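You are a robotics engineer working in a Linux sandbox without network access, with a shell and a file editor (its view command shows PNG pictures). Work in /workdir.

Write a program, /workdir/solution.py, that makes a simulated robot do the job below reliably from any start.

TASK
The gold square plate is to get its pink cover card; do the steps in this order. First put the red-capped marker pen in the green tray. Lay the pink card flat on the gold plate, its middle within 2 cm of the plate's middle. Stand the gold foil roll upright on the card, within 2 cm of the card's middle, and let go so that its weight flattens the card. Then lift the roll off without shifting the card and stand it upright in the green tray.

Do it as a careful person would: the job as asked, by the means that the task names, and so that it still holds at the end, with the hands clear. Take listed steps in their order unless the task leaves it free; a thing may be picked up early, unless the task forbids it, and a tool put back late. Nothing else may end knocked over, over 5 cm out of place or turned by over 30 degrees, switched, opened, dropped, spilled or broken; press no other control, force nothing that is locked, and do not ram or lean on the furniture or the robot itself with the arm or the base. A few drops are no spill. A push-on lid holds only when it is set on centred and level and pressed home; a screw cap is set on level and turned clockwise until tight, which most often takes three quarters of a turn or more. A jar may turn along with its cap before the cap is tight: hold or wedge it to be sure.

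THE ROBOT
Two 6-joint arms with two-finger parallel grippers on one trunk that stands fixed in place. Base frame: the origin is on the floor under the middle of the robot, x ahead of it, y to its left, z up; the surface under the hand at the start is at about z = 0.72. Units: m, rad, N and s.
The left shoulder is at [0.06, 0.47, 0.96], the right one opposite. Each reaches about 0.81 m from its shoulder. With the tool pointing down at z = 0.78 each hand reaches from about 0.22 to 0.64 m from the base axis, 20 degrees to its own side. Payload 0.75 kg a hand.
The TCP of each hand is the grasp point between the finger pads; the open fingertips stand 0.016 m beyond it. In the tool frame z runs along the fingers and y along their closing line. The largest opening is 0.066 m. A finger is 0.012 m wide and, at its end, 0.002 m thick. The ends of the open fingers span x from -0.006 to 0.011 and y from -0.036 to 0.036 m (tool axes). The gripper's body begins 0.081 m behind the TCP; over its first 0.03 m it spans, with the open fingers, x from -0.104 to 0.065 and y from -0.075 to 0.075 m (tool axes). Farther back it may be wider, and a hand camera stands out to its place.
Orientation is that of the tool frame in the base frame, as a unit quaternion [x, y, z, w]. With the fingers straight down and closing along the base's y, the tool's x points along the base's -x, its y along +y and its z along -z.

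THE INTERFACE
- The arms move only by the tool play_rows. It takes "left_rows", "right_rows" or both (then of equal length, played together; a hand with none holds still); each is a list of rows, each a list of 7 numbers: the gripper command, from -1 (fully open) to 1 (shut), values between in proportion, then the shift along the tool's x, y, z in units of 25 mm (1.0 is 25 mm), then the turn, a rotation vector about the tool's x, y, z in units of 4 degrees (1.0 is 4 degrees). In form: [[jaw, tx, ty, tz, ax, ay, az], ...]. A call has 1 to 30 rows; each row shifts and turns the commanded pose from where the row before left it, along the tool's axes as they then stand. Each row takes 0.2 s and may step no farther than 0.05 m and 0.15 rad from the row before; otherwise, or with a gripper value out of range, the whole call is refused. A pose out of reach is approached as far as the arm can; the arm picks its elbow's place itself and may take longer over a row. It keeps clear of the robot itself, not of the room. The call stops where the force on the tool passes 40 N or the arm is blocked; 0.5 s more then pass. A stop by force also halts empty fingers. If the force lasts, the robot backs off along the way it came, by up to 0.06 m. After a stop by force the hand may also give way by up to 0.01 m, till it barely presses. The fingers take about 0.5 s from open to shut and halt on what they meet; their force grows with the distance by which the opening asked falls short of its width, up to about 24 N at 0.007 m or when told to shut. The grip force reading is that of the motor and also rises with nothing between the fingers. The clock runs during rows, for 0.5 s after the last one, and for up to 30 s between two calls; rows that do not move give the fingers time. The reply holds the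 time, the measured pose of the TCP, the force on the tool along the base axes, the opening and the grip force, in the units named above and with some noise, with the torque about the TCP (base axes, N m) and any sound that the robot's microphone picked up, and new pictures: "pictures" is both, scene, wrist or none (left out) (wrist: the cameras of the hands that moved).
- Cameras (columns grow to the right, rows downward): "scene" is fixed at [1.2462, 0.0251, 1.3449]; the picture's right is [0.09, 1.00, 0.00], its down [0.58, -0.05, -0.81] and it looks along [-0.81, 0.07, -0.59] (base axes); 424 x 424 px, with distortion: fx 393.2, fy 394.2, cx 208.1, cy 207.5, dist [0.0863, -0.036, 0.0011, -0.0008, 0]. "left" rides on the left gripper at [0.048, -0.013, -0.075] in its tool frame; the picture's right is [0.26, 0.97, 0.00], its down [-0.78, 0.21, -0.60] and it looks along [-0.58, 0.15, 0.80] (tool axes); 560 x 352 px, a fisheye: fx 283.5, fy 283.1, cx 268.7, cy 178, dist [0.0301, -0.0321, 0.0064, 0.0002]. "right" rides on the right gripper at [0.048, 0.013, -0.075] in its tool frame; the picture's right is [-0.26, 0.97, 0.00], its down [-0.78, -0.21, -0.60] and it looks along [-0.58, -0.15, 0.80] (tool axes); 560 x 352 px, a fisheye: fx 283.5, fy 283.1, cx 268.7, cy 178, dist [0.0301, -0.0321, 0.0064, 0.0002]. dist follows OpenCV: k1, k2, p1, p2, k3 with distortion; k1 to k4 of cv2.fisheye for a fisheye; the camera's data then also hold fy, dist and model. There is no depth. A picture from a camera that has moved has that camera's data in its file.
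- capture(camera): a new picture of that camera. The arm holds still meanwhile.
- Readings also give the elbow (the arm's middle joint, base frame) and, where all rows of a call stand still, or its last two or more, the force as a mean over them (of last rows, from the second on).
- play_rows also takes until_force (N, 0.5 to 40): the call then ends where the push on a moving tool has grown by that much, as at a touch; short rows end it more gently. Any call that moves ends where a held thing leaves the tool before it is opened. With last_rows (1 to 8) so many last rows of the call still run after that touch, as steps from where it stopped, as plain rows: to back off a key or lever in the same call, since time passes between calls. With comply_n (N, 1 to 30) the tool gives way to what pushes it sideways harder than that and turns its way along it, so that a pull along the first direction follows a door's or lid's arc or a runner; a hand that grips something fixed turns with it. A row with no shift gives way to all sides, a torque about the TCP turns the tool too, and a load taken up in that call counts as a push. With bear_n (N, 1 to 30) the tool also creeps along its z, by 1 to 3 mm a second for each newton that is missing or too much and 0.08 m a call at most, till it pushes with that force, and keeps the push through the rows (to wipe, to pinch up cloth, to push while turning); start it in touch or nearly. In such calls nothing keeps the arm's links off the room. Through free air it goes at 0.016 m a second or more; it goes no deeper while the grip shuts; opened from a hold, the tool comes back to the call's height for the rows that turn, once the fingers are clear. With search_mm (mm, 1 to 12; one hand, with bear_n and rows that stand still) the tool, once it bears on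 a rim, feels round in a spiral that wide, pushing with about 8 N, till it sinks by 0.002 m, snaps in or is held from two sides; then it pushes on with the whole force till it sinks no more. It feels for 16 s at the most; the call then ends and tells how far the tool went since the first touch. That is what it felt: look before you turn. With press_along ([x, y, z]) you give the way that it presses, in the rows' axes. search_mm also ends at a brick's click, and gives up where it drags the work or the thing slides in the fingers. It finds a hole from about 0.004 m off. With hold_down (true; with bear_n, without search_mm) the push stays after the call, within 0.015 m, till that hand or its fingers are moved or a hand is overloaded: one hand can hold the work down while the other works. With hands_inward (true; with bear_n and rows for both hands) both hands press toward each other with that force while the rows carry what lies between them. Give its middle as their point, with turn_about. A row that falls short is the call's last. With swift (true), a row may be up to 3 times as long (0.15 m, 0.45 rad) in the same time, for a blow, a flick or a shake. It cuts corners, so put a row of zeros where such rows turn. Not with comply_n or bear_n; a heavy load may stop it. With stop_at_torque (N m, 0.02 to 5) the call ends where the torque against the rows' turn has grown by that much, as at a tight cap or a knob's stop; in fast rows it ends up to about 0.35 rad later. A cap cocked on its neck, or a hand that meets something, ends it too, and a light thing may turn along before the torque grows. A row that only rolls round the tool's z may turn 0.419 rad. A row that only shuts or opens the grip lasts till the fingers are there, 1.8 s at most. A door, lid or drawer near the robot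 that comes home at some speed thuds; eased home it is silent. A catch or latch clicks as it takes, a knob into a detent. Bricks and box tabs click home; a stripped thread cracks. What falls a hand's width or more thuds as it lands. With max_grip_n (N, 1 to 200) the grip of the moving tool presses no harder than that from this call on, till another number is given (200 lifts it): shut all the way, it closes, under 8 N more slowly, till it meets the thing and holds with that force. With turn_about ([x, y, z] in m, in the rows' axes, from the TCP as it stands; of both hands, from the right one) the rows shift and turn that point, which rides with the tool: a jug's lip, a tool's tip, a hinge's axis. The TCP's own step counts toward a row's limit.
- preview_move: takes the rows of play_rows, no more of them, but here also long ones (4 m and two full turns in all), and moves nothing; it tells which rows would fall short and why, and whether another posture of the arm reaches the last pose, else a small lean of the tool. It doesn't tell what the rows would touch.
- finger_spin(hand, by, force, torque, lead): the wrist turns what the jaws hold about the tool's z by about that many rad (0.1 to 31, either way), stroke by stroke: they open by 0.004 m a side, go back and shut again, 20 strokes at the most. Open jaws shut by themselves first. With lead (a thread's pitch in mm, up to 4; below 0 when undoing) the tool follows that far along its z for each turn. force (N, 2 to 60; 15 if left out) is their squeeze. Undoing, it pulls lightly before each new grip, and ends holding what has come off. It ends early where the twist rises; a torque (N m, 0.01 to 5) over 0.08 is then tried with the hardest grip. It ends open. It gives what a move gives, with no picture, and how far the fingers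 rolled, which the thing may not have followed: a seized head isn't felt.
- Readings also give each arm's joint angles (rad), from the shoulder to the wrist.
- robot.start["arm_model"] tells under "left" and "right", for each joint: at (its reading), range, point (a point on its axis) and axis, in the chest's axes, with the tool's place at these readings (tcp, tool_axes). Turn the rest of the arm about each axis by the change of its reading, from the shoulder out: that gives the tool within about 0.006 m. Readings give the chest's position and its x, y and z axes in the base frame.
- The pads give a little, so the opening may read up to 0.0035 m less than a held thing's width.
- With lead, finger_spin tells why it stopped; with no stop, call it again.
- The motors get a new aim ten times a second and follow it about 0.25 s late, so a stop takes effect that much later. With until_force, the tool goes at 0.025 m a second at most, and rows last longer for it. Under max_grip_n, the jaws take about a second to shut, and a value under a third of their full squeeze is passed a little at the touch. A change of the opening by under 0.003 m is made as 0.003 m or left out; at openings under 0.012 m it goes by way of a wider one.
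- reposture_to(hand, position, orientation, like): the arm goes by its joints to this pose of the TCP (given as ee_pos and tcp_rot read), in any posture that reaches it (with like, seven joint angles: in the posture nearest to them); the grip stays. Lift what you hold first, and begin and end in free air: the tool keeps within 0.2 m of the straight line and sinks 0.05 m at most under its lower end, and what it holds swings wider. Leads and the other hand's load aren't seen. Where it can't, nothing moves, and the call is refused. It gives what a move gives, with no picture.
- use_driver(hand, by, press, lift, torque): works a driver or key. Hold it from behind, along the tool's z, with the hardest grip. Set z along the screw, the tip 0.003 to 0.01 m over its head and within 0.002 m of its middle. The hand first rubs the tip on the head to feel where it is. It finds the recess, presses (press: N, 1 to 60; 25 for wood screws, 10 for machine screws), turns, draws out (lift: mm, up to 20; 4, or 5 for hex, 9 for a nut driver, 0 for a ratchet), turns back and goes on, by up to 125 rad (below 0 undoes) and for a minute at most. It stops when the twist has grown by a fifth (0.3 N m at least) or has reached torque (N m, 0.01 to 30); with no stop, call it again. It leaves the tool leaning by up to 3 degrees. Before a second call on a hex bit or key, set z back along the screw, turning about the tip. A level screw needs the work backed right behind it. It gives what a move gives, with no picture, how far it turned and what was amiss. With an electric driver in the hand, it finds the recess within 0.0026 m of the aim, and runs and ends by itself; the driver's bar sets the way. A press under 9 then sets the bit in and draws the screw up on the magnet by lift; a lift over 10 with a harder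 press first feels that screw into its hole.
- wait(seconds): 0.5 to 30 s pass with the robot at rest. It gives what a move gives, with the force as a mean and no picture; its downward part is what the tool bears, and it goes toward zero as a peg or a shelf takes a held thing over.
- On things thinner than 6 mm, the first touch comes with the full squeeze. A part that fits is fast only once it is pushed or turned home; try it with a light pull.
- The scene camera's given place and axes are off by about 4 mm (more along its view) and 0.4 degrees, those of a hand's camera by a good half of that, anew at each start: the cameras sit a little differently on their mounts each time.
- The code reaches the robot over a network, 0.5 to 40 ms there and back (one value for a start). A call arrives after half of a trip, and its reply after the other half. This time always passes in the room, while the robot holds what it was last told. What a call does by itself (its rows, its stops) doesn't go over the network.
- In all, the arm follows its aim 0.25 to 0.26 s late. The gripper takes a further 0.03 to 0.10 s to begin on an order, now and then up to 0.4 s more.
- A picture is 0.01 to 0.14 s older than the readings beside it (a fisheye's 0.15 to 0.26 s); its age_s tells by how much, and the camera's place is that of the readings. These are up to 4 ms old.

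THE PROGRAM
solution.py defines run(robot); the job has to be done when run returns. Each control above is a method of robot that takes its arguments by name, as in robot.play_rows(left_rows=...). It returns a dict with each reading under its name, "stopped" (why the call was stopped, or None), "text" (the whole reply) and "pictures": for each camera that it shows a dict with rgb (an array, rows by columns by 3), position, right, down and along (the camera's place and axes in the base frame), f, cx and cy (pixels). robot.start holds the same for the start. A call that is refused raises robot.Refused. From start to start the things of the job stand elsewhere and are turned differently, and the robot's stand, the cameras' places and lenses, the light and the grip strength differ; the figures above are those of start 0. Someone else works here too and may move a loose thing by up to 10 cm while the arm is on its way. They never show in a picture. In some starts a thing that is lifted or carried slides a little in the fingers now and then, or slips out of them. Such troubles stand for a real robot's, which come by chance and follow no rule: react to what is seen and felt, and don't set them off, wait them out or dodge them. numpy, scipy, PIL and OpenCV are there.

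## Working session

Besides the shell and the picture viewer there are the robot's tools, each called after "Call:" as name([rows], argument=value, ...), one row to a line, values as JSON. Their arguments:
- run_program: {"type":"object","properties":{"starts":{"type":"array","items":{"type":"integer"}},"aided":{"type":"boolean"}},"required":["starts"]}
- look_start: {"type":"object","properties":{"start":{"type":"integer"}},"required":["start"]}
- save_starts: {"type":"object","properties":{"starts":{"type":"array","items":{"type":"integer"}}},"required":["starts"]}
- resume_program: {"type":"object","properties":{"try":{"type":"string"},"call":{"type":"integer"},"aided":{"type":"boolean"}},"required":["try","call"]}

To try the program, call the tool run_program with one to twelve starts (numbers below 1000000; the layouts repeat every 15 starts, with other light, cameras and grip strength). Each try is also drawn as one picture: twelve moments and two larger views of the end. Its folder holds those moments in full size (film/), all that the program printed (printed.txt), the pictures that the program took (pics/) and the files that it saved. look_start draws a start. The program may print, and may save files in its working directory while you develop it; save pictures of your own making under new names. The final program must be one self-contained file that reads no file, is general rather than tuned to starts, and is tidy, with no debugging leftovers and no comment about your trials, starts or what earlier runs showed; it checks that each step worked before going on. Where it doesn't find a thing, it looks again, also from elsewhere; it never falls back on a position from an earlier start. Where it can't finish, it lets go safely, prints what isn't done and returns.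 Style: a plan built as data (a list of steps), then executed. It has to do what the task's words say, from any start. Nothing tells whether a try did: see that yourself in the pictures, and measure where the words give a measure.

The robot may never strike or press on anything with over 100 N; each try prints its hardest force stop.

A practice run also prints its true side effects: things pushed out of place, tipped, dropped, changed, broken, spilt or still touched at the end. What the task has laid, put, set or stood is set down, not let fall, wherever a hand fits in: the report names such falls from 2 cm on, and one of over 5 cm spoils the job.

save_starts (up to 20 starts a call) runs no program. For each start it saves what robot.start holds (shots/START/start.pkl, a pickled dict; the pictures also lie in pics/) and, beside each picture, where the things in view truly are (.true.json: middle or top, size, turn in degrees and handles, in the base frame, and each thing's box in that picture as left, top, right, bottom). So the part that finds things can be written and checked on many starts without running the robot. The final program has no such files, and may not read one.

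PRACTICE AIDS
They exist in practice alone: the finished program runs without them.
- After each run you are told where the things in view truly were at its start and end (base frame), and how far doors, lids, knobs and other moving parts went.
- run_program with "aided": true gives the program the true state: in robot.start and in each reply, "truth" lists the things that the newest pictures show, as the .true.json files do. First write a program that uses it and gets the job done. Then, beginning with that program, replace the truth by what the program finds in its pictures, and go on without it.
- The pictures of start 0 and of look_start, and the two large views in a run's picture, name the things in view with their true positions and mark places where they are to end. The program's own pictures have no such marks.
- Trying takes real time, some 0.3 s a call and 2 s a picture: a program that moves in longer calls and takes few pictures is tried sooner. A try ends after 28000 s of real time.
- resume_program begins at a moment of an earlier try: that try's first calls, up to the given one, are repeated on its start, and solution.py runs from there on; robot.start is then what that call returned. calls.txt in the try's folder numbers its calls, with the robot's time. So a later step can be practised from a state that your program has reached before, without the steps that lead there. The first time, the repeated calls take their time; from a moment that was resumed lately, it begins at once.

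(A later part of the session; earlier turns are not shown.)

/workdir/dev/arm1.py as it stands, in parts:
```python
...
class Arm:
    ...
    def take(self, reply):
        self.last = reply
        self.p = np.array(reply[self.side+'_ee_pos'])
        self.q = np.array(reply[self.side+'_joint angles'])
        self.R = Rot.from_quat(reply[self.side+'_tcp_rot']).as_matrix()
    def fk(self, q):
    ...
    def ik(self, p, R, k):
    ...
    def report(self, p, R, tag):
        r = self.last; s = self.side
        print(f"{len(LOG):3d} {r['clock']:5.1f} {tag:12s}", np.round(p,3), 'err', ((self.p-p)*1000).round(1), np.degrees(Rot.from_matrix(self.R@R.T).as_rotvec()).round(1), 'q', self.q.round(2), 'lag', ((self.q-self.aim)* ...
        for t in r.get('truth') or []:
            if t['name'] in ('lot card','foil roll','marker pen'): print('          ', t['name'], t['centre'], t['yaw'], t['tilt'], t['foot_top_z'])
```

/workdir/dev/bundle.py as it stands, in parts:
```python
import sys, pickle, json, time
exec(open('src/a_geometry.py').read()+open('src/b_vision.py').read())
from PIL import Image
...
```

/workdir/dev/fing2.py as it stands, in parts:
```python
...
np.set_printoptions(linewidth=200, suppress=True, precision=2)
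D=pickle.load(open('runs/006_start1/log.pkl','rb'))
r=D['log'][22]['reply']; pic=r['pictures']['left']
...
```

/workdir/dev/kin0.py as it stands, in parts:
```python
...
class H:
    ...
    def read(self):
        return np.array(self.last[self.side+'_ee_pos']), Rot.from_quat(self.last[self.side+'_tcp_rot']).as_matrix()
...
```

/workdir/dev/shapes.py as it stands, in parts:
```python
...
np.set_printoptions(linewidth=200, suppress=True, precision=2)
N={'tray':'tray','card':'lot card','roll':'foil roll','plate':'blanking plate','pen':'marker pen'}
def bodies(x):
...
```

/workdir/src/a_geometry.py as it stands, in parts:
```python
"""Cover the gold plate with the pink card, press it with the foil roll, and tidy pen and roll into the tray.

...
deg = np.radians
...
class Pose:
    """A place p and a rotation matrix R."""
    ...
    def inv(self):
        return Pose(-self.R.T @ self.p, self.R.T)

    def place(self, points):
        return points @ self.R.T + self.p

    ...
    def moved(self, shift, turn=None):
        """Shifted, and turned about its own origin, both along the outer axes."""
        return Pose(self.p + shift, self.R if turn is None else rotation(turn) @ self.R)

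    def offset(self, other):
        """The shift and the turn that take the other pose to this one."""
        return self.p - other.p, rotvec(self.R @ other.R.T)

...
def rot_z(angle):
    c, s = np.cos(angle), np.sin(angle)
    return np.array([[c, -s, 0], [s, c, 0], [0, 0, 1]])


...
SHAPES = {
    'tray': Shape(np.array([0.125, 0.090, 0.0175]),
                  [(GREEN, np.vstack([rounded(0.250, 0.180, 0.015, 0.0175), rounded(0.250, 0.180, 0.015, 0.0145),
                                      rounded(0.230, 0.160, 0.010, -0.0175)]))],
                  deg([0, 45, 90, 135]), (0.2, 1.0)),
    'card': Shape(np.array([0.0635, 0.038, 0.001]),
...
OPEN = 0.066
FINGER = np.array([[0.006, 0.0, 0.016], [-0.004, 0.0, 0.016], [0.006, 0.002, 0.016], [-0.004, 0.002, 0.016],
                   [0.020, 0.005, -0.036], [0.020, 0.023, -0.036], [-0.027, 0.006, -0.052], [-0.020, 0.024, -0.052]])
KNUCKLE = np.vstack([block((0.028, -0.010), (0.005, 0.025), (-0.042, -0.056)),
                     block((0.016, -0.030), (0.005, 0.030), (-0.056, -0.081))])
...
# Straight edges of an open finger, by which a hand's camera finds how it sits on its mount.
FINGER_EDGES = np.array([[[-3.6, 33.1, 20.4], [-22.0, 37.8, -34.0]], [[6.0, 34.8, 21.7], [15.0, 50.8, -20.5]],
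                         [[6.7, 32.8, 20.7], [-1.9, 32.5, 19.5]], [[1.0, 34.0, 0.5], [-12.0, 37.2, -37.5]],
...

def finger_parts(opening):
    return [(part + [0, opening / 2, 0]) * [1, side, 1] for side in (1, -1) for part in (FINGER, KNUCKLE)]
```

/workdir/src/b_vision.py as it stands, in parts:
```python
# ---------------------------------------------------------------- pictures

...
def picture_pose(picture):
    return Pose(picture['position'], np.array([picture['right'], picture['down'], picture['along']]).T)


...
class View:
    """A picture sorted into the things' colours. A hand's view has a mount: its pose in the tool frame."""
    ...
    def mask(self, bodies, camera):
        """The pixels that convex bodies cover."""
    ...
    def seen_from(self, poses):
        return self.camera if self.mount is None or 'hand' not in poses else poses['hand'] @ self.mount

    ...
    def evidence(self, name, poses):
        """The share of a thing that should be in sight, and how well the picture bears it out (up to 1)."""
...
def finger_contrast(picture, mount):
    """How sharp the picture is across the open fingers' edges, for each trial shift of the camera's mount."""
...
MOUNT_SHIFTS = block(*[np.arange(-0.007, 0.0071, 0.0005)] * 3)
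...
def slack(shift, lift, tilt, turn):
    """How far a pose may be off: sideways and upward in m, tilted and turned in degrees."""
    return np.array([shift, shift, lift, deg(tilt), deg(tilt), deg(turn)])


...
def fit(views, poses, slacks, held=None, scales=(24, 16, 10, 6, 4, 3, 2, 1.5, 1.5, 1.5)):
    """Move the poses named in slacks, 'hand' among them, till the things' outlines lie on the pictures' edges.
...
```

View /workdir/pics/mount.png

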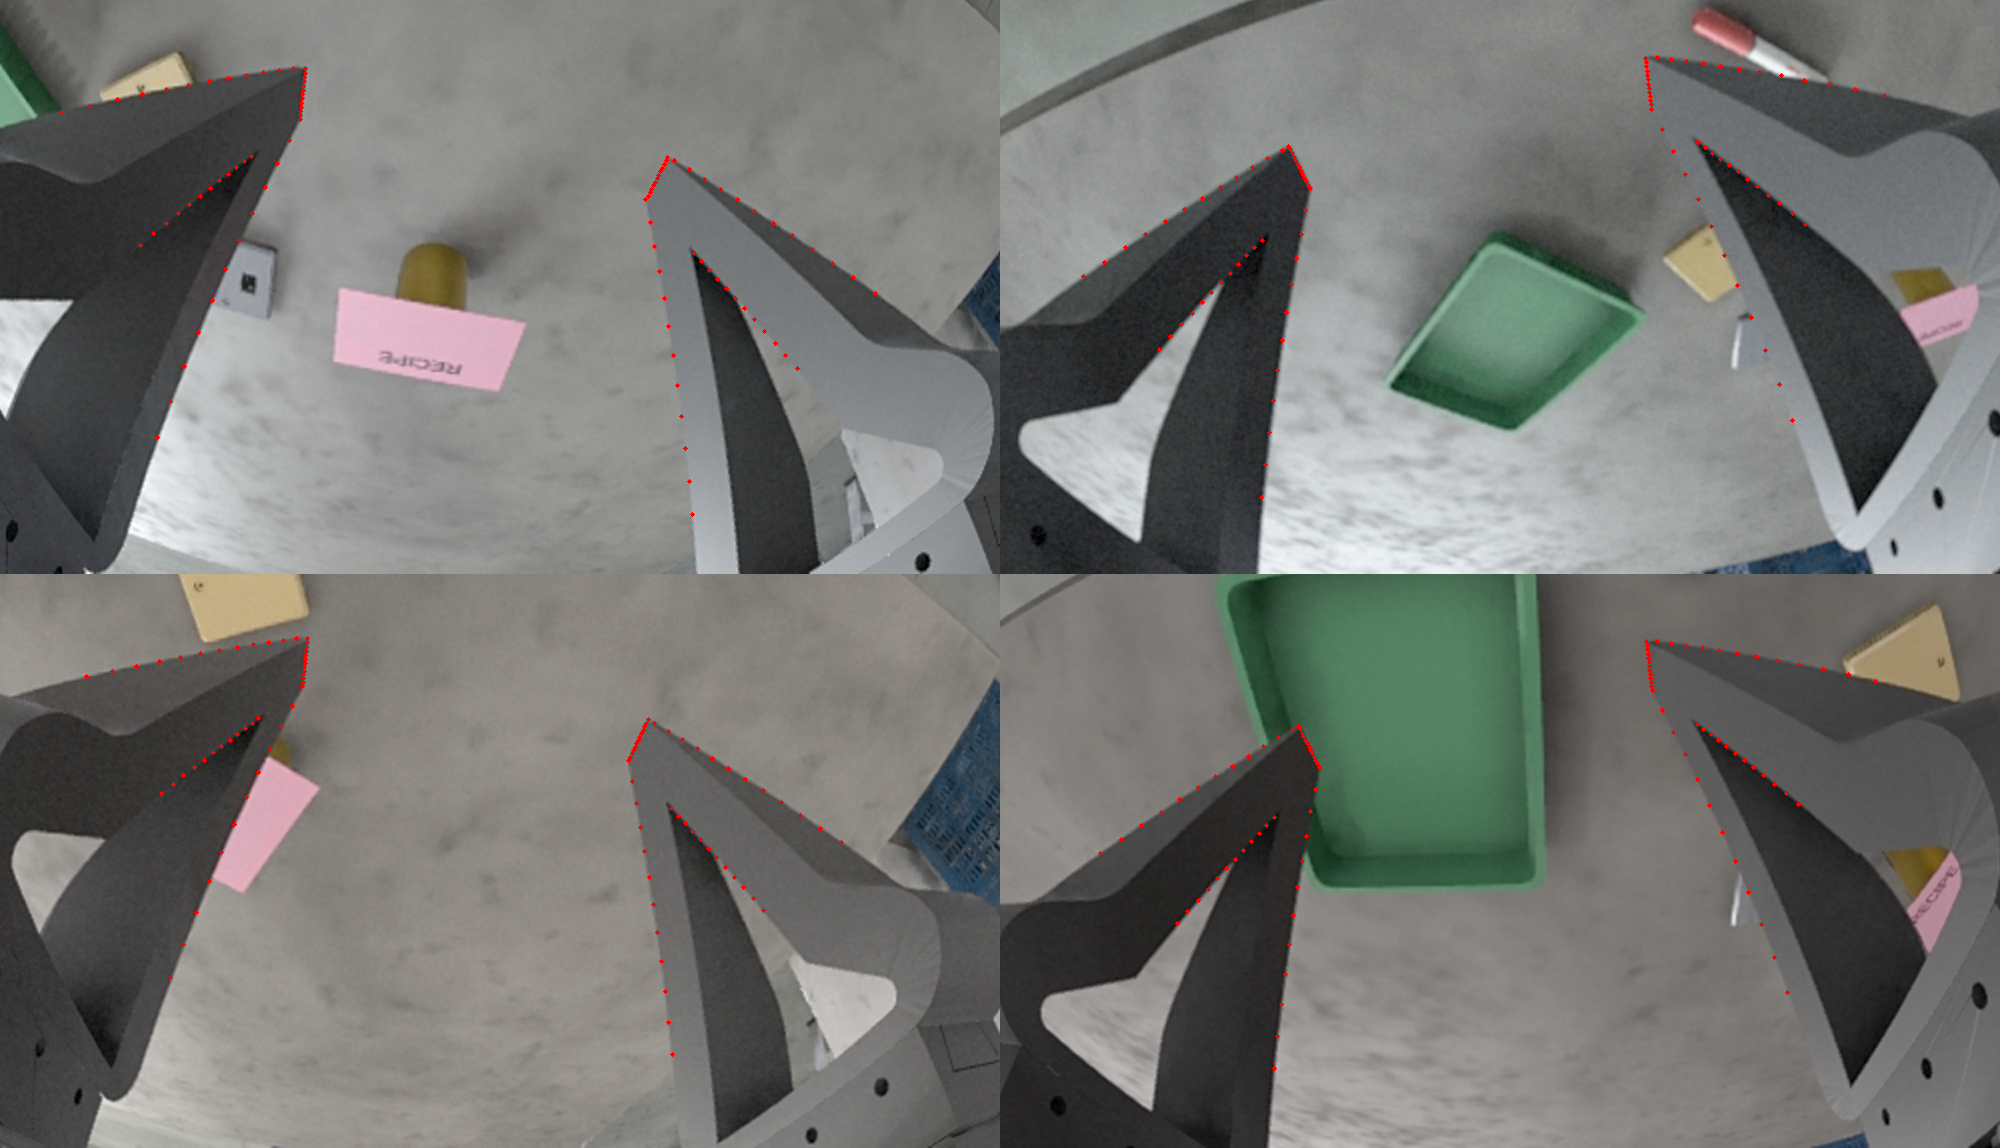

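```bash
cd /workdir && python3 - <<'EOF'
s=open('src/a_geometry.py').read()
a=s.index("FINGER = np.array"); b=s.index("KNUCKLE =")
s=s[:a]+'''FINGER = np.array([[9.5, 0, 16], [0, 0, 16], [9.5, 2, 16], [0, 2, 16],
                   [21, 4.5, -36], [21, 23, -36], [-24, 6, -52], [-18, 24, -52]]) / 1000
'''+s[b:]
a=s.index("FINGER_EDGES = "); b=s.index("def finger_parts")
s=s[:a]+'''FINGER_EDGES = np.array([[[-0.2, 32.7, 15.1], [-19.3, 37.9, -38.9]], [[8.6, 35.2, 16.7], [17.3, 52.0, -25.1]],
                         [[9.6, 32.8, 15.0], [0.8, 32.6, 14.8]], [[3.2, 35.0, -4.5], [9.8, 37.2, -34.0]]]) / 1000


'''+s[b:]
open('src/a_geometry.py','w').write(s)
EOF
cat > dev/t_hand.py <<'EOF'
import sys, pickle, json, time, types
exec(open('src/a_geometry.py').read()+open('src/b_vision.py').read())
from PIL import Image
A={}; exec(open('dev/arm1.py').read(),A)
np.set_printoptions(linewidth=200, suppress=True, precision=1)
N={'tray':'tray','card':'lot card','roll':'foil roll','plate':'blanking plate','pen':'marker pen'}
D=pickle.load(open(sys.argv[1]+'/log.pkl','rb')); side='left'
arm=A['Arm'](types.SimpleNamespace(start=D['start']),side)
R=[D['start']]+[l['reply'] if 'reply' in l else l for l in D['log']]
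hp=lambda r:Pose(r[side+'_ee_pos'],Rotation.from_quat(r[side+'_tcp_rot']).as_matrix())
mount=hp(R[0]).inv()@picture_pose(R[0]['pictures'][side])
cs=[finger_contrast(r['pictures'][side],mount) for r in R if side in (r.get('pictures') or {}) and r.get(side+'_width',0)>0.065]
print([ (MOUNT_SHIFTS[c.argmax()]*1000).tolist() for c in cs])
mount=mount.moved(MOUNT_SHIFTS[sum(cs).argmax()])
T={}
if len(sys.argv)>2: T={t['name']:t for t in json.load(open(sys.argv[2]))['things']}
tiles=[]
for i,r in enumerate(R):
    T.update({t['name']:t for t in r.get('truth') or []})
    if side not in (r.get('pictures') or {}) or side+'_ee_pos' not in r: continue
    pic=r['pictures'][side]; hand=hp(r); m0=hand.inv()@picture_pose(pic)
    P={n:Pose(T[N[n]]['centre'],rot_z(deg(T[N[n]]['yaw']))) for n in N if N[n] in T and (T[N[n]].get('tilt') or 0)<3}
    t0=time.time(); v=View(pic,hand@mount,[hand.place(b) for b in finger_parts(r[side+'_width'])],mount)
    F=fit([v],{**P,'hand':hand},{'hand':slack(0.01,0.01,4,4)},scales=(40,30,24,16,10,6,4,3,2,1.5,1.5,1.5)); dt=time.time()-t0
    sh,tu=F['hand'].offset(hand); q=np.array(r[side+'_joint angles']); q2=arm.ik(F['hand'].p,F['hand'].R,np.sign(q[5]))
    print(i,f'{dt:.2f}',(m0.p*1000),'err',sh*1000,np.degrees(tu),'tool',np.degrees(hand.R.T@tu),'dq',np.degrees(q2-q)[[0,1,3,4,5,6]],'q',q[[0,1,3,4,5,6]],' '.join(f'{n}:{a:.1f}/{b:.2f}' for n in P for a,b in [v.evidence(n,F)] if a>0))
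    im=(255*(pic['rgb']/255)**0.7).astype(np.uint8)
    cv2.drawContours(im,cv2.findContours(v.hidden.astype(np.uint8),cv2.RETR_LIST,cv2.CHAIN_APPROX_NONE)[0],-1,(0,0,255),1)
    for n in P:
        for c,b in SHAPES[n].parts: cv2.drawContours(im,cv2.findContours(v.mask([P[n].place(b)],v.seen_from(F)).astype(np.uint8),cv2.RETR_LIST,cv2.CHAIN_APPROX_NONE)[0],-1,(255,255,0),1)
    cv2.putText(im,str(i),(5,20),0,0.7,(255,255,0),2); tiles.append(im)
tiles=tiles[::max(1,len(tiles)//12)][:12]
while len(tiles)%3: tiles.append(tiles[0]*0)
Image.fromarray(np.vstack([np.hstack(tiles[i:i+3]) for i in range(0,len(tiles),3)])).save('pics/hand.png')
EOF
python3 dev/t_hand.py runs/002_start0 shots/0/pics/000_scene.true.json; python3 dev/t_hand.py runs/006_start1
```

```text
[[0.9999999999999931, -6.071532165918825e-15, 0.4999999999999935], [0.9999999999999931, -6.071532165918825e-15, 0.9999999999999931], [0.9999999999999931, -6.071532165918825e-15, 0.4999999999999935], [0.9999999999999931, -6.071532165918825e-15, 0.9999999999999931], [0.9999999999999931, -6.071532165918825e-15, 0.9999999999999931], [0.9999999999999931, -6.071532165918825e-15, 0.9999999999999931], [0.9999999999999931, -6.071532165918825e-15, 0.4999999999999935], [0.9999999999999931, -6.071532165918825e-15, 0.4999999999999935], [0.9999999999999931, -6.071532165918825e-15, 0.9999999999999931], [0.9999999999999931, -6.071532165918825e-15, 0.4999999999999935], [0.9999999999999931, -6.071532165918825e-15, 0.4999999999999935], [0.9999999999999931, -6.071532165918825e-15, 0.4999999999999935], [0.9999999999999931, -6.071532165918825e-15, 0.9999999999999931], [0.9999999999999931, -6.071532165918825e-15, 0.4999999999999935]]
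0 0.04 [ 47.3 -13.  -73.4] err [ 0.6  1.5 -0.9] [-2.5  0.7  2.9] tool [ 2.5  0.7 -2.8] dq [-1.4 -0.3  0.5  2.4 -0.8  1.1] q [0.4 0.2 1.5 0.  1.5 0.4] tray:0.2/1.00 card:1.0/1.00 roll:0.5/0.97 plate:0.1/1.00 pen:0.4/0.86
4 0.03 [ 47.1 -13.4 -73.2] err [ 1.4  5.7 -0.3] [-2.9  1.2  2.7] tool [ 2.6 -0.4 -3.2] dq [-1.8 -0.7  1.4  3.2 -1.2  0.3] q [ 0.6  0.5  1.3 -0.   1.2  0. ] tray:0.0/0.70 card:0.2/1.00 roll:0.4/0.99 plate:0.9/1.00
5 0.03 [ 46.8 -13.3 -73.5] err [ 0.5  3.1 -0.5] [-2.9  0.6  3.2] tool [ 1.5 -0.9 -4. ] dq [-1.  -0.8  1.8  2.4 -2.   1.6] q [ 0.5  0.5  1.3  0.   0.9 -0. ] tray:0.4/1.00 card:0.8/1.00 roll:0.5/0.99 plate:1.0/0.99
6 0.03 [ 47.4 -13.5 -73.2] err [ 1.8  5.2 -0. ] [-3.1  0.4  3.3] tool [ 0.7 -1.5 -4.2] dq [-1.  -0.8  2.1  2.8 -2.7  1. ] q [ 0.6  0.8  1.3  0.   0.6 -0.1] tray:0.3/0.99 card:0.3/1.00 roll:0.5/1.00 plate:0.7/0.99
7 0.02 [ 47.3 -13.4 -73.4] err [2.3 4.8 0.6] [-3.1  0.8  3.3] tool [ 0.9 -1.1 -4.4] dq [-0.9 -0.8  1.9  2.3 -2.2  1.7] q [ 0.6  1.   1.   0.   0.6 -0. ] tray:0.2/0.94 plate:0.7/0.99
8 0.03 [ 47.2 -12.9 -73.4] err [ 0.7  3.1 -0.9] [-3.   0.4  3.3] tool [ 1.6 -1.2 -4.1] dq [-0.9 -0.8  1.8  2.4 -2.1  1.5] q [ 0.5  0.6  1.3  0.   0.9 -0. ] tray:0.2/0.99 card:0.6/1.00 roll:0.6/0.98 plate:0.9/0.99
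9 0.03 [ 47.  -12.8 -73.2] err [-0.2  6.1  1.5] [-3.1  0.1  4. ] tool [-0.1 -0.7 -5.1] dq [-0.6 -0.6  1.2  0.6 -1.3  4. ] q [ 0.3  0.5  1.6 -0.   0.3  0.1] tray:0.1/0.43 card:1.0/0.82 roll:0.4/0.98
10 0.02 [ 47.2 -13.  -73.5] err [-26.1  14.2  26.5] [ -8.1   5.6 -11.7] tool [14.8  3.7  0.4] dq [ -7.7  -5.3   2.4  69.7  20.5 -74.3] q [ 0.2  0.6  1.6 -0.1  0.   0.1] tray:0.4/0.00 card:1.0/0.15 roll:0.0/-0.33
11 0.04 [ 47.4 -13.3 -73.5] err [ 0.3  3.7 -1.3] [-2.9  0.6  3.3] tool [ 1.6 -1.  -4. ] dq [-1.  -0.8  1.8  2.5 -2.1  1.4] q [ 0.5  0.5  1.4  0.   0.9 -0. ] tray:0.3/0.99 card:0.6/1.00 roll:0.6/0.98 plate:1.0/0.99
12 0.04 [ 47.3 -13.  -73.4] err [ 0.1 -0.5 -2.3] [-1.9  0.6  3.8] tool [ 1.9 -0.8 -3.9] dq [-0.7 -0.4  1.3  2.  -1.8  2.5] q [ 0.8  0.6  1.3 -0.   1.2  0.1] tray:0.9/0.92 card:0.0/1.00 roll:0.0/1.00 plate:1.0/0.99 pen:1.0/0.70
13 0.03 [ 46.9 -12.8 -73.6] err [ 1.2 -0.1 -0.9] [-1.8  1.1  4.7] tool [ 2.1 -0.3 -4.7] dq [-0.9 -0.1  0.4  2.4 -0.8  2.7] q [ 0.8  0.7  1.4 -0.   1.   0.1] tray:0.6/0.79 plate:1.0/0.75 pen:1.0/0.58
14 0.04 [ 47.2 -13.1 -73.5] err [ 1.  -0.4 -1. ] [-1.9  1.2  4. ] tool [ 2.4 -0.3 -3.9] dq [-0.9 -0.2  0.6  2.5 -1.   2.2] q [ 0.8  0.7  1.3 -0.   1.2  0.1] tray:0.8/0.87 plate:1.0/0.99 pen:1.0/0.74
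15 0.02 [ 47.4 -12.9 -73.2] err [3.8 6.2 1.6] [-3.3  1.6  3.3] tool [-0.3 -1.2 -4.8] dq [-0.6 -0.9  2.  -0.  -2.2  4.4] q [ 0.8  0.9  1.  -0.   0.3  0. ] tray:0.7/0.96 plate:0.1/1.00
16 0.03 [ 47.3 -13.5 -73.2] err [-0.1  2.2 -1.8] [-3.1 -0.2  3.5] tool [ 0.8 -1.3 -4.4] dq [-0.7 -0.6  1.6  1.9 -2.4  2.3] q [ 0.4  0.2  1.9 -0.   0.6  0. ] tray:0.9/0.99 card:0.9/1.00 roll:0.6/0.97 plate:0.8/0.98
[[2.9999999999999916, 0.9999999999999931, -5.500000000000002], [2.9999999999999916, 0.9999999999999931, -5.500000000000002], [2.9999999999999916, 0.9999999999999931, -5.500000000000002], [2.9999999999999916, 0.9999999999999931, -5.500000000000002], [2.9999999999999916, 0.9999999999999931, -5.500000000000002], [3.499999999999992, 0.9999999999999931, -6.000000000000001], [3.499999999999992, 0.9999999999999931, -6.000000000000001], [3.499999999999992, 0.9999999999999931, -6.500000000000001], [2.9999999999999916, 0.9999999999999931, -5.500000000000002], [3.499999999999992, 0.9999999999999931, -6.500000000000001], [2.9999999999999916, 0.9999999999999931, -5.500000000000002], [2.9999999999999916, 0.9999999999999931, -5.500000000000002], [2.9999999999999916, 0.9999999999999931, -5.000000000000002], [2.9999999999999916, 0.9999999999999931, -5.000000000000002]]
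0 0.03 [ 47.1 -13.2 -73.5] err [ 3.4  4.3 -0.2] [2.8 0.8 3. ] tool [-2.8  0.8 -3. ] dq [ 0.5  1.4 -1.6 -2.4  1.8  3.7] q [ 0.3  0.   1.6 -0.   1.5  0.3] tray:0.1/0.99 card:0.4/1.00 roll:0.0/0.92 plate:1.0/1.00
3 0.03 [ 47.1 -13.  -73.4] err [ 0.  -8.4 -7.2] [-1.9  2.9 -1.3] tool [-1.9  1.9 -2.6] dq [ 0.4  0.6 -0.9 -2.1  2.2  4. ] q [ 0.3  0.4  2.3 -0.1 -0.9  1.6] card:0.8/1.00 roll:0.2/0.96 plate:0.5/1.00
4 0.02 [ 47.3 -13.1 -73.4] err [-1.1 -8.9 -6.2] [-2.4  2.8 -1.6] tool [-1.7  2.2 -2.9] dq [ 0.2  0.4 -0.7 -2.5  1.9  4.1] q [ 0.3  0.6  2.3 -0.1 -1.1  1.6] card:1.0/0.95 roll:0.6/0.98 plate:0.4/1.00
5 0.02 [ 47.2 -13.3 -73.4] err [-0.8 -9.4 -6.6] [-2.6  2.7 -1.7] tool [-1.5  2.3 -3. ] dq [ 0.2  0.5 -0.9 -2.4  1.8  4.1] q [ 0.3  0.7  2.2 -0.1 -1.2  1.6] card:1.0/0.93 roll:0.8/0.98 plate:0.4/1.00
6 0.02 [ 47.4 -13.2 -73.4] err [-1.2 -9.9 -7. ] [-2.2  2.6 -1.5] tool [-1.6  2.1 -2.7] dq [ 0.4  0.6 -0.9 -2.2  1.8  4. ] q [ 0.3  0.8  2.  -0.1 -1.   1.6] card:1.0/0.98 roll:0.5/0.98 plate:0.2/1.00
7 0.02 [ 47.4 -13.1 -73.3] err [-1.  -9.9 -7.1] [-2.2  2.5 -1.7] tool [-1.5  2.2 -2.7] dq [ 0.3  0.7 -0.9 -2.4  1.7  4.1] q [ 0.3  0.8  2.  -0.1 -1.   1.6] card:0.8/0.98 roll:0.3/0.98 plate:0.2/1.00
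8 0.02 [ 47.4 -13.  -73.2] err [  1.  -10.7  -5.8] [-1.6  4.  -1.7] tool [-3.2  2.2 -2.6] dq [ 0.3 -0.3 -1.3 -2.7  4.5  4.3] q [ 0.3  0.8  2.  -0.1 -1.   1.6] card:0.4/0.97 roll:0.3/0.98 plate:0.2/1.00
9 0.02 [ 47.4 -13.  -73.5] err [  5.5 -11.4  -1.8] [-1.   5.9 -2.2] tool [-5.1  2.8 -2.6] dq [-0.1 -1.3 -2.7 -5.   8.8  6.5] q [ 0.3  0.6  2.  -0.1 -0.9  1.6] roll:0.7/1.00 plate:0.2/1.00
10 0.02 [ 47.2 -12.8 -73.4] err [ 1.  -1.9 -8. ] [-0.5  2.8  0.7] tool [-1.5  0.5 -2.5] dq [ 0.3  1.1 -0.8 -1.3  1.   3.6] q [ 0.3  0.2  2.3 -1.  -0.6  2.1] plate:1.0/1.00
11 0.02 [ 47.3 -13.2 -73.7] err [-3.8 -5.2 -2.8] [1.1 3.2 0. ] tool [-3.   0.8 -1.5] dq [ 1.3 -1.1 -0.5 -1.2  4.1  3.7] q [ 0.3  0.6  2.3 -0.7 -0.9  1.8] plate:0.7/0.97
12 0.02 [ 47.3 -12.9 -73.4] err [-3.1 -4.8 -4.6] [ 0.5  3.8 -0.1] tool [-2.8  1.3 -2.2] dq [ 0.9 -0.6 -0.8 -1.9  3.7  4.6] q [ 0.3  0.7  2.3 -0.7 -0.9  1.7] plate:0.6/0.92
13 0.02 [ 47.7 -13.1 -73.4] err [-2.8 -4.5 -5.6] [-0.2  3.8 -0.1] tool [-2.3  1.5 -2.6] dq [ 0.5  0.  -1.  -2.4  2.7  4.8] q [ 0.3  0.7  2.3 -0.7 -0.9  1.7] roll:0.0/1.00 plate:0.7/0.63
14 0.02 [ 47.1 -13.2 -73.3] err [-2.2 -4.5 -5.5] [-0.2  3.9 -0.2] tool [-2.4  1.6 -2.6] dq [ 0.6 -0.  -0.9 -2.4  2.9  5. ] q [ 0.3  0.7  2.3 -0.7 -0.9  1.7] roll:0.2/1.00 plate:0.8/0.41
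15 0.02 [ 47.2 -13.  -73.3] err [-2.3 -4.3 -5.4] [-0.3  3.8 -0.3] tool [-2.3  1.7 -2.6] dq [ 0.4  0.  -1.  -2.8  2.8  5.1] q [ 0.3  0.7  2.3 -0.7 -0.9  1.7] roll:0.5/1.00 plate:0.8/0.29
16 0.02 [ 47.4 -13.1 -73.6] err [-2.8 -4.3 -5.4] [-0.5  3.8 -0.5] tool [-2.2  1.9 -2.6] dq [ 0.2  0.1 -1.  -2.9  2.5  5.1] q [ 0.3  0.7  2.3 -0.7 -0.9  1.7] roll:0.8/0.99 plate:0.9/0.23
17 0.02 [ 47.2 -13.1 -73.4] err [-2.5 -3.8 -4.7] [-0.2  4.1 -0.5] tool [-2.5  2.  -2.6] dq [ 0.2 -0.4 -1.  -3.4  3.1  5.6] q [ 0.2  0.6  2.3 -0.7 -0.9  1.7] roll:0.8/0.99 plate:1.0/0.22
18 0.03 [ 47.6 -13.1 -73.4] err [-2.4 -4.9 -5.9] [-0.6  3.7 -0.4] tool [-2.   1.8 -2.6] dq [ 0.4  0.2 -1.  -2.4  2.3  4.8] q [ 0.2  0.6  2.4 -0.7 -1.   1.7] card:1.0/0.95 roll:0.6/1.00 plate:0.2/0.88
19 0.03 [ 47.4 -13.2 -73.3] err [-0.6 -5.9 -7.7] [1.1 2.6 1.2] tool [-2.5 -0.5 -1.6] dq [ 2.2  0.4 -0.4  0.3  3.5  2.5] q [ 0.1  0.   2.4 -1.2 -0.7  2.2] card:1.0/1.00 roll:1.0/0.99 plate:0.1/0.90
22 0.02 [ 47.2 -13.1 -73.5] err [-0.3 -1.   4.6] [2.1 1.4 3.5] tool [-2.8  2.  -2.6] dq [ 1.4  0.5 -2.4 -4.8  4.   7.5] q [ 0.3  0.4  1.6  0.   0.7 -0. ] tray:0.1/0.73 roll:1.0/1.00
23 0.02 [ 47.3 -13.1 -73.4] err [ 9.5  8.6 15.7] [ 1.6  6.5 -1.8] tool [1.3 6.7 1.3] dq [-1.8  2.4 -9.7  2.3 14.  -4.6] q [ 0.3  0.6  1.6  0.   0.6 -0. ] card:0.1/1.00 roll:1.0/0.98
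24 0.02 [ 47.1 -12.9 -73.7] err [-1.   0.3 -1.4] [0.5 1.4 1.7] tool [-0.8  1.5 -1.5] dq [ 0.4  0.4 -1.  -2.   2.   3.6] q [ 0.3  0.7  1.6 -0.   0.5  0. ] card:0.2/1.00 roll:1.0/0.96
25 0.02 [ 47.4 -12.9 -73.5] err [-3.1  0.7  1.9] [1.1 2.2 1.2] tool [-0.8  2.4 -0.9] dq [ 0.3  0.3 -1.7 -1.5  3.8  2.5] q [ 0.3  0.9  1.2 -0.   0.6  0. ] roll:1.0/0.98
26 0.01 [ 47.5 -12.9 -73.2] err [0. 0. 0.] [0. 0. 0.] tool [0. 0. 0.] dq [ 0.  -0.   0.1 -0.  -0.1  0.1] q [ 0.3  0.9  1.2  0.   0.6 -0. ] roll:0.0/0.00
27 0.02 [ 47.3 -13.  -73.3] err [-6.2  2.5 -0.6] [ 1.6 -0.5  0.1] tool [-1.6  0.1  0.6] dq [ 0.5 -1.3  2.5 -2.7 -1.2  1.9] q [ 0.3  0.8  1.2 -0.   0.7  0. ] roll:0.2/1.00
28 0.02 [ 47.4 -13.3 -73.4] err [-1.4  1.2 -1.7] [-0.1  0.6  0.5] tool [ 0.   0.6 -0.6] dq [-0.2  0.1 -0.   0.3  0.5  0.3] q [ 0.3  0.9  1.2  0.   0.6 -0. ] 
29 0.02 [ 47.2 -13.  -73.5] err [-2.7  0.2  1.7] [1.1 2.2 1.4] tool [-0.9  2.4 -1.2] dq [ 0.4  0.4 -1.9 -1.7  3.9  2.9] q [ 0.3  0.9  1.2  0.   0.6 -0. ] roll:1.0/0.99
```

View /workdir/pics/hand.png

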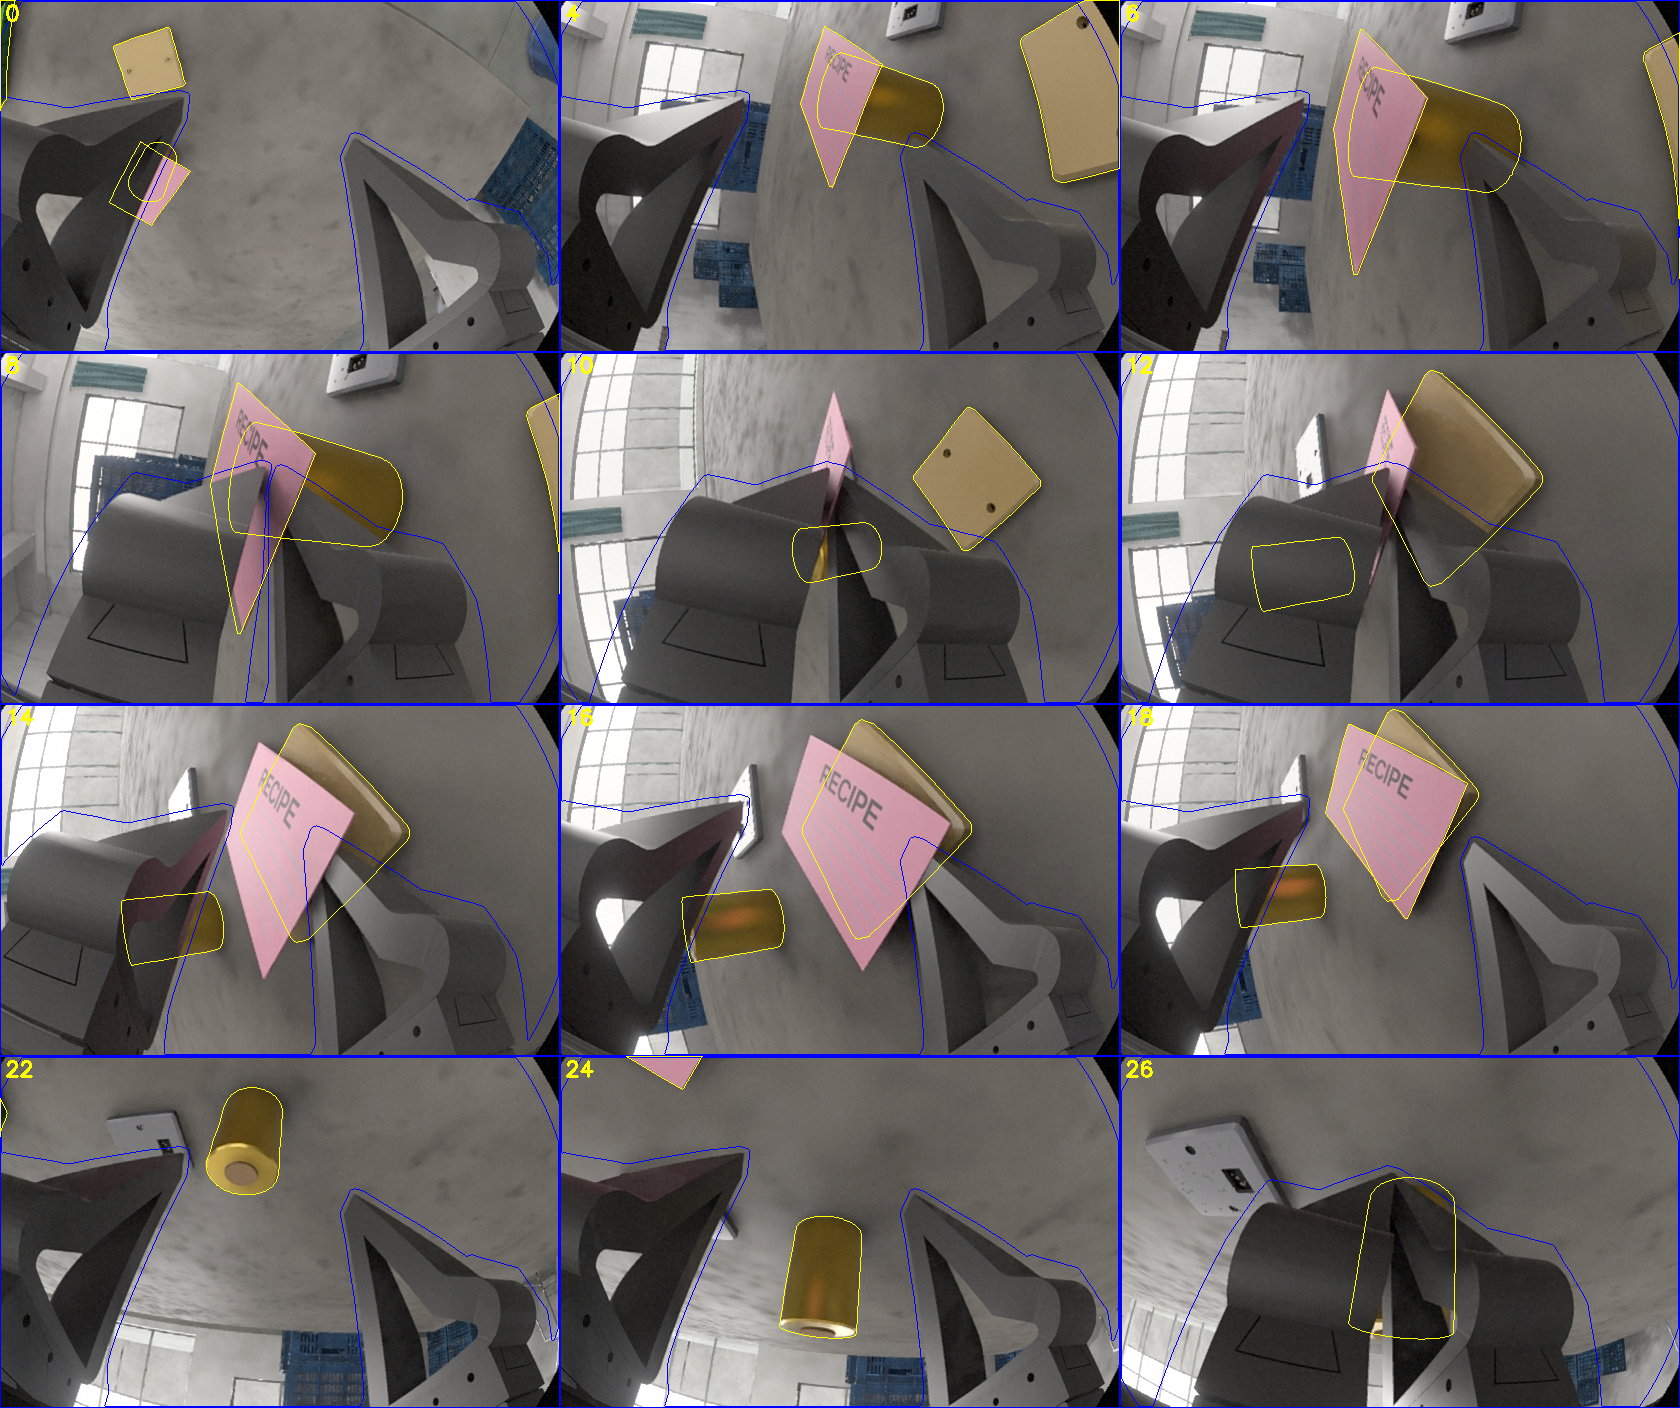

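```bash
cd /workdir && grep -v '^     ' runs/006_start1/printed.txt | cut -c1-220; ls runs/006_start1; python3 - <<'EOF'
import pickle
D=pickle.load(open('runs/006_start1/log.pkl','rb'))
print(D['log'][7]['reply']['text']); print([k for k in D['log'][7]['reply']]); print([k for k in D['start']]); print(D['start']['arm_model']['left'])
EOF
```

```text
  1   3.4  jump        [0.533 0.312 0.916] err [-0.3 -1.1 -2.2] [ 0.5  0.5 -0.3] q [ 0.28  0.38  0.    2.29 -0.13 -0.91  1.63] lag [ 0. -0. -4. -7. 14.  0.] F [3.8, -2.4, 6.9] w 0.066 0.0
clock: 3.4
left_ee_pos: [0.5329, 0.3112, 0.9138]
left_tcp_rot: [-0.428, 0.64, -0.529, 0.357]
left_ft_force: [3.8, -2.4, 6.9]
left_moment: [0.08, 0.34, 0.15]
left_width: 0.066
left_gripper_force: 0.0
left_joint angles: [0.281, 0.375, 0.0, 2.288, -0.134, -0.911, 1.63]
left_elbow: [0.2188, 0.424, 1.2171]
right_ee_pos: [0.3521, -0.0311, 0.969]
right_tcp_rot: [-0.001, 1.0, -0.006, -0.003]
right_ft_force: [0.8, 0.2, 0.6]
right_moment: [-0.03, -0.06, -0.01]
right_width: 0.066
right_gripper_force: 0.0
right_joint angles: [0.983, 0.656, 0.0, 0.892, 0.0, 1.609, 0.981]
right_elbow: [0.1879, -0.2779, 1.1611]
chest position: [0.0002, -0.0001, 0.9602]
chest axes: [[1.0, 0.0, 0.0], [0.0, 1.0, 0.0], [0.0, 0.0, 1.0]]
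  4   5.0              [0.533 0.312 0.846] err [-1.7  0.5 -6.3] [ 0.1  1.  -0. ] q [ 0.28  0.63  0.    2.25 -0.11 -1.12  1.61] lag [ 2. -1. 10. -6. 16.  8.] F [-7.0, 1.5, 9.8] w 0.066 0.0
  5   6.1              [0.543 0.309 0.816] err [-1.6  0.  -3.6] [-0.   0.5  0.2] q [ 0.29  0.74  0.    2.18 -0.1  -1.17  1.6 ] lag [-0.  0. 11.  2. 11.  5.] F [-5.8, 3.1, 9.7] w 0.066 0.1
  6   8.2              [0.589 0.29  0.816] err [-1.9 -0.3 -5.6] [ 0.2  0.7 -0.2] q [ 0.3   0.79  0.    1.99 -0.1  -1.02  1.61] lag [-4.  5. 10. -4.  0. -1.] F [-10.3, 2.9, 7.4] w 0.066 0.0
  7  10.2 grip         [0.591 0.287 0.817] err [-3.7  3.  -6.5] [0.3 0.9 0.1] q [ 0.3   0.79  0.    1.99 -0.1  -1.02  1.61] lag [-4.  5. 10. -2.  0. -1.] F [-7.1, 4.3, 8.1] w 0.02 0.0
  8  18.1 grip         [0.591 0.287 0.817] err [-3.4  1.8 -6.1] [-0.1  0.8  0.2] q [ 0.3   0.79  0.    1.99 -0.1  -1.03  1.61] lag [ 0.  7.  8.  3. -1.  3.] F [-6.1, 2.3, 8.1] w 0.0053 3.7
  9  20.0              [0.589 0.29  0.866] err [-3.3  0.3 -9. ] [ 0.5  1.4 -0.1] q [ 0.3   0.64  0.    2.04 -0.11 -0.91  1.62] lag [ 4. 39. -4.  3. 10. -1.] F [9.2, -3.6, -12.7] w 0.0013 33.1
 10  22.1              [0.462 0.263 0.894] err [-2.4 -0.4 -0.8] [ 0.3  0.2 -0.1] q [ 0.26  0.24  0.    2.32 -0.97 -0.65  2.12] lag [ 5. 32. -3.  2.  7. -2.] F [10.6, -2.2, -9.7] w 0.0013 33.3
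 11  23.9              [0.462 0.263 0.794] err [-0.3  0.1  0.3] [ 0.1  0.  -0. ] q [ 0.25  0.58  0.    2.29 -0.72 -0.87  1.77] lag [ 2. -1. 12. -9. 12.  7.] F [-7.1, 1.9, 9.4] w 0.0013 33.4
 12  25.6              [0.462 0.263 0.774] err [ 2.7 -2.1  5.4] [-0.4 -1.2  0. ] q [ 0.26  0.65  0.    2.26 -0.68 -0.92  1.72] lag [ 0. -7.  9.  0.  1. -3.] F [-5.0, 1.5, 10.6] w 0.0015 33.3
 13  27.3 grip         [0.467 0.261 0.779] err [-3.8  1.1 -3.3] [ 0.3  0.8 -0.1] q [ 0.26  0.66  0.    2.26 -0.68 -0.91  1.72] lag [ 0.  0.  9. -2.  6.  3.] F [-7.2, 2.3, 7.0] w 0.0163 0.1
 14  29.2 grip         [0.467 0.261 0.779] err [-5.4  0.3 -4.7] [ 0.2  0.9 -0.2] q [ 0.26  0.66  0.    2.26 -0.69 -0.92  1.72] lag [ 0.  5.  7. -7.  1.  4.] F [-7.4, 0.8, 9.9] w 0.0333 0.0
 15  31.0 grip         [0.467 0.261 0.779] err [-5.   0.4 -4.3] [ 0.1  0.9 -0.2] q [ 0.26  0.66  0.    2.26 -0.69 -0.92  1.72] lag [ 0.  5.  7. -7. -1.  4.] F [-4.9, -0.3, 7.7] w 0.0493 0.0
 16  32.9 grip         [0.467 0.261 0.779] err [-3.5  1.7 -4.7] [0.2 0.9 0.3] q [ 0.26  0.66  0.    2.26 -0.68 -0.92  1.72] lag [0. 5. 7. 2. 3. 1.] F [-1.8, 0.1, 5.6] w 0.066 0.1
 17  34.4              [0.453 0.275 0.774] err [-1.3 -0.7  0.5] [ 0.  -0.1 -0.4] q [ 0.22  0.65  0.    2.31 -0.71 -0.94  1.7 ] lag [ 3. 32. -4. -5.  5.  1.] F [5.4, -2.8, -13.1] w 0.066 0.1
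 18  36.1              [0.436 0.293 0.774] err [ 0.2  0.2 -0.2] [-0.3  0.2  0.3] q [ 0.17  0.64  0.    2.38 -0.73 -0.99  1.67] lag [ 5. 33. -4.  4.  6.  5.] F [7.4, -3.5, -12.2] w 0.066 0.1
 19  38.5              [0.43  0.301 0.924] err [-1.6 -0.6  2.2] [-0.2 -0.4 -0.1] q [ 0.14  0.04  0.    2.45 -1.16 -0.68  2.25] lag [ 6. 24. 15.  8.  2. -9.] F [0.1, -0.3, -10.1] w 0.066 0.2
 20  40.9  jump        [0.562 0.296 0.901] err [-3.1  3.7 -7.5] [0.3 0.7 0.3] q [ 0.33  0.42  0.    1.61  0.    0.69 -0.  ] lag [-5.  6. 14. -0. -4. -2.] F [-14.4, 5.3, -0.8] w 0.066 0.2
 23  42.4              [0.581 0.29  0.831] err [-0.7 -0.2 -5.1] [ 0.   0.8 -0. ] q [ 0.33  0.6   0.    1.55  0.01  0.56 -0.01] lag [-5. 10.  3.  6. 16. -9.] F [-12.7, 4.7, 2.8] w 0.066 0.0
 24  43.5              [0.586 0.288 0.791] err [ 0.1  0.2 -1.9] [ 0.2 -0.2  0. ] q [ 0.33  0.68  0.    1.55 -0.01  0.47  0.  ] lag [-4.  7.  9. -2.  5. -0.] F [-8.6, 4.3, 5.0] w 0.066 0.1
 25  45.6              [0.638 0.27  0.781] err [-0.7  1.7 -3.9] [0.2 0.3 0.2] q [ 0.33  0.87  0.    1.23 -0.    0.62  0.  ] lag [ 4. 12.  6. -6.  6.  5.] F [-19.0, 4.7, 3.5] w 0.066 0.0
 26  47.6 grip         [0.643 0.271 0.787] err [-4.5 -0.1 -9.4] [ 0.4  0.9 -0.1] q [ 0.33  0.87  0.    1.23  0.    0.61 -0.  ] lag [ 2. 12.  6. -1.  1.  0.] F [-8.3, 2.4, 4.3] w 0.0 25.2
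 27  49.5              [0.638 0.27  0.831] err [ -3.9   0.8 -14.9] [0.4 1.3 0.1] q [ 0.34  0.8   0.    1.22 -0.    0.72  0.01] lag [-2. 52. 11.  2.  2.  2.] F [-2.1, 1.0, -7.3] w 0.0 25.3
 28  51.1              [0.638 0.27  0.781] err [-1.6  2.7 -1.2] [-0.1  0.1  0.1] q [ 0.33  0.86  0.    1.24  0.    0.61 -0.  ] lag [ 2.  3. 10. -0. -2. -2.] F [0.9, -1.9, 5.6] w 0.0 25.7
 29  53.0 grip         [0.64  0.272 0.785] err [-4.4  0.7 -7.5] [0.1 0.8 0.1] q [ 0.33  0.86  0.    1.24  0.    0.61 -0.  ] lag [ 0.  7. 10.  2. -3.  1.] F [1.6, -1.5, 3.0] w 0.066 0.1
calls.txt
film
film.png
log.pkl
pics
printed.txt
solution.py
clock: 18.1
left_ee_pos: [0.5874, 0.2887, 0.8108]
left_tcp_rot: [-0.432, 0.636, -0.532, 0.355]
left_ft_force: [-6.1, 2.3, 8.1]
left_mean force: [-7.19, 3.19, 8.15]
left_moment: [0.13, 0.17, -0.09]
left_width: 0.0053
left_gripper_force: 3.7
left_joint angles: [0.302, 0.794, 0.0, 1.986, -0.096, -1.026, 1.613]
left_elbow: [0.3038, 0.394, 1.128]
right_ee_pos: [0.3521, -0.0311, 0.969]
right_tcp_rot: [-0.001, 1.0, -0.006, -0.003]
right_ft_force: [-0.3, 0.6, -0.2]
right_mean force: [0.12, 0.13, -0.22]
right_moment: [-0.04, -0.05, -0.01]
right_width: 0.066
right_gripper_force: 0.1
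right_joint angles: [0.983, 0.656, 0.0, 0.892, 0.0, 1.609, 0.981]
right_elbow: [0.1879, -0.2779, 1.1611]
left joints allow a turn about the tool's z of: [4.538, -1.396]
chest position: [0.0002, -0.0001, 0.9602]
chest axes: [[1.0, 0.0, 0.0001], [0.0, 1.0, 0.0], [-0.0001, 0.0, 1.0]]
['stopped', 'text', 'clock', 'left_ee_pos', 'left_tcp_rot', 'left_ft_force', 'left_mean force', 'left_moment', 'left_width', 'left_gripper_force', 'left_joint angles', 'left_elbow', 'right_ee_pos', 'right_tcp_rot', 'right_ft_force', 'right_mean force', 'right_moment', 'right_width', 'right_gripper_force', 'right_joint angles', 'right_elbow', "left joints allow a turn about the tool's z of", 'chest position', 'chest axes', 'truth', 'pictures']
['stopped', 'text', 'clock', 'left_ee_pos', 'left_tcp_rot', 'left_ft_force', 'left_moment', 'left_width', 'left_gripper_force', 'left_joint angles', 'left_elbow', 'right_ee_pos', 'right_tcp_rot', 'right_ft_force', 'right_moment', 'right_width', 'right_gripper_force', 'right_joint angles', 'right_elbow', 'chest position', 'chest axes', 'truth', 'pictures', 'arm_model']
{'at': [0.29479, 0.04294, 0.0, 1.616, -0.0014, 1.49714, 0.29322], 'range': [[-3.05433, 3.05433], [-1.81514, 1.22173], [0.0, 0.0], [0.03491, 3.10669], [-3.05433, 3.05433], [-1.8326, 2.19911], [-3.05433, 3.05433]], 'point': [[0.06, 0.47, -0.048], [0.06, 0.47, 0.0], [0.06, 0.47, 0.0], [0.1293, 0.449, 0.2972], [0.3199, 0.3911, 0.2796], [0.4152, 0.3621, 0.2708], [0.4138, 0.3627, 0.166]], 'axis': [[0.0, 0.0, -1.0], [0.2905, 0.9569, 0.0], [0.0, 0.0, 0.0], [0.2905, 0.9569, 0.0], [-0.9531, 0.2894, 0.088], [0.2907, 0.9568, 0.0013], [0.0135, -0.0055, 0.9999]], 'slides': [False, False, False, False, False, False, False], 'tcp': [0.4126, 0.3632, 0.071], 'tool_axes': [[-0.9999, 0.0008, 0.0127], [0.0009, 1.0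, 0.0055], [-0.0127, 0.0055, -0.9999]]}
```

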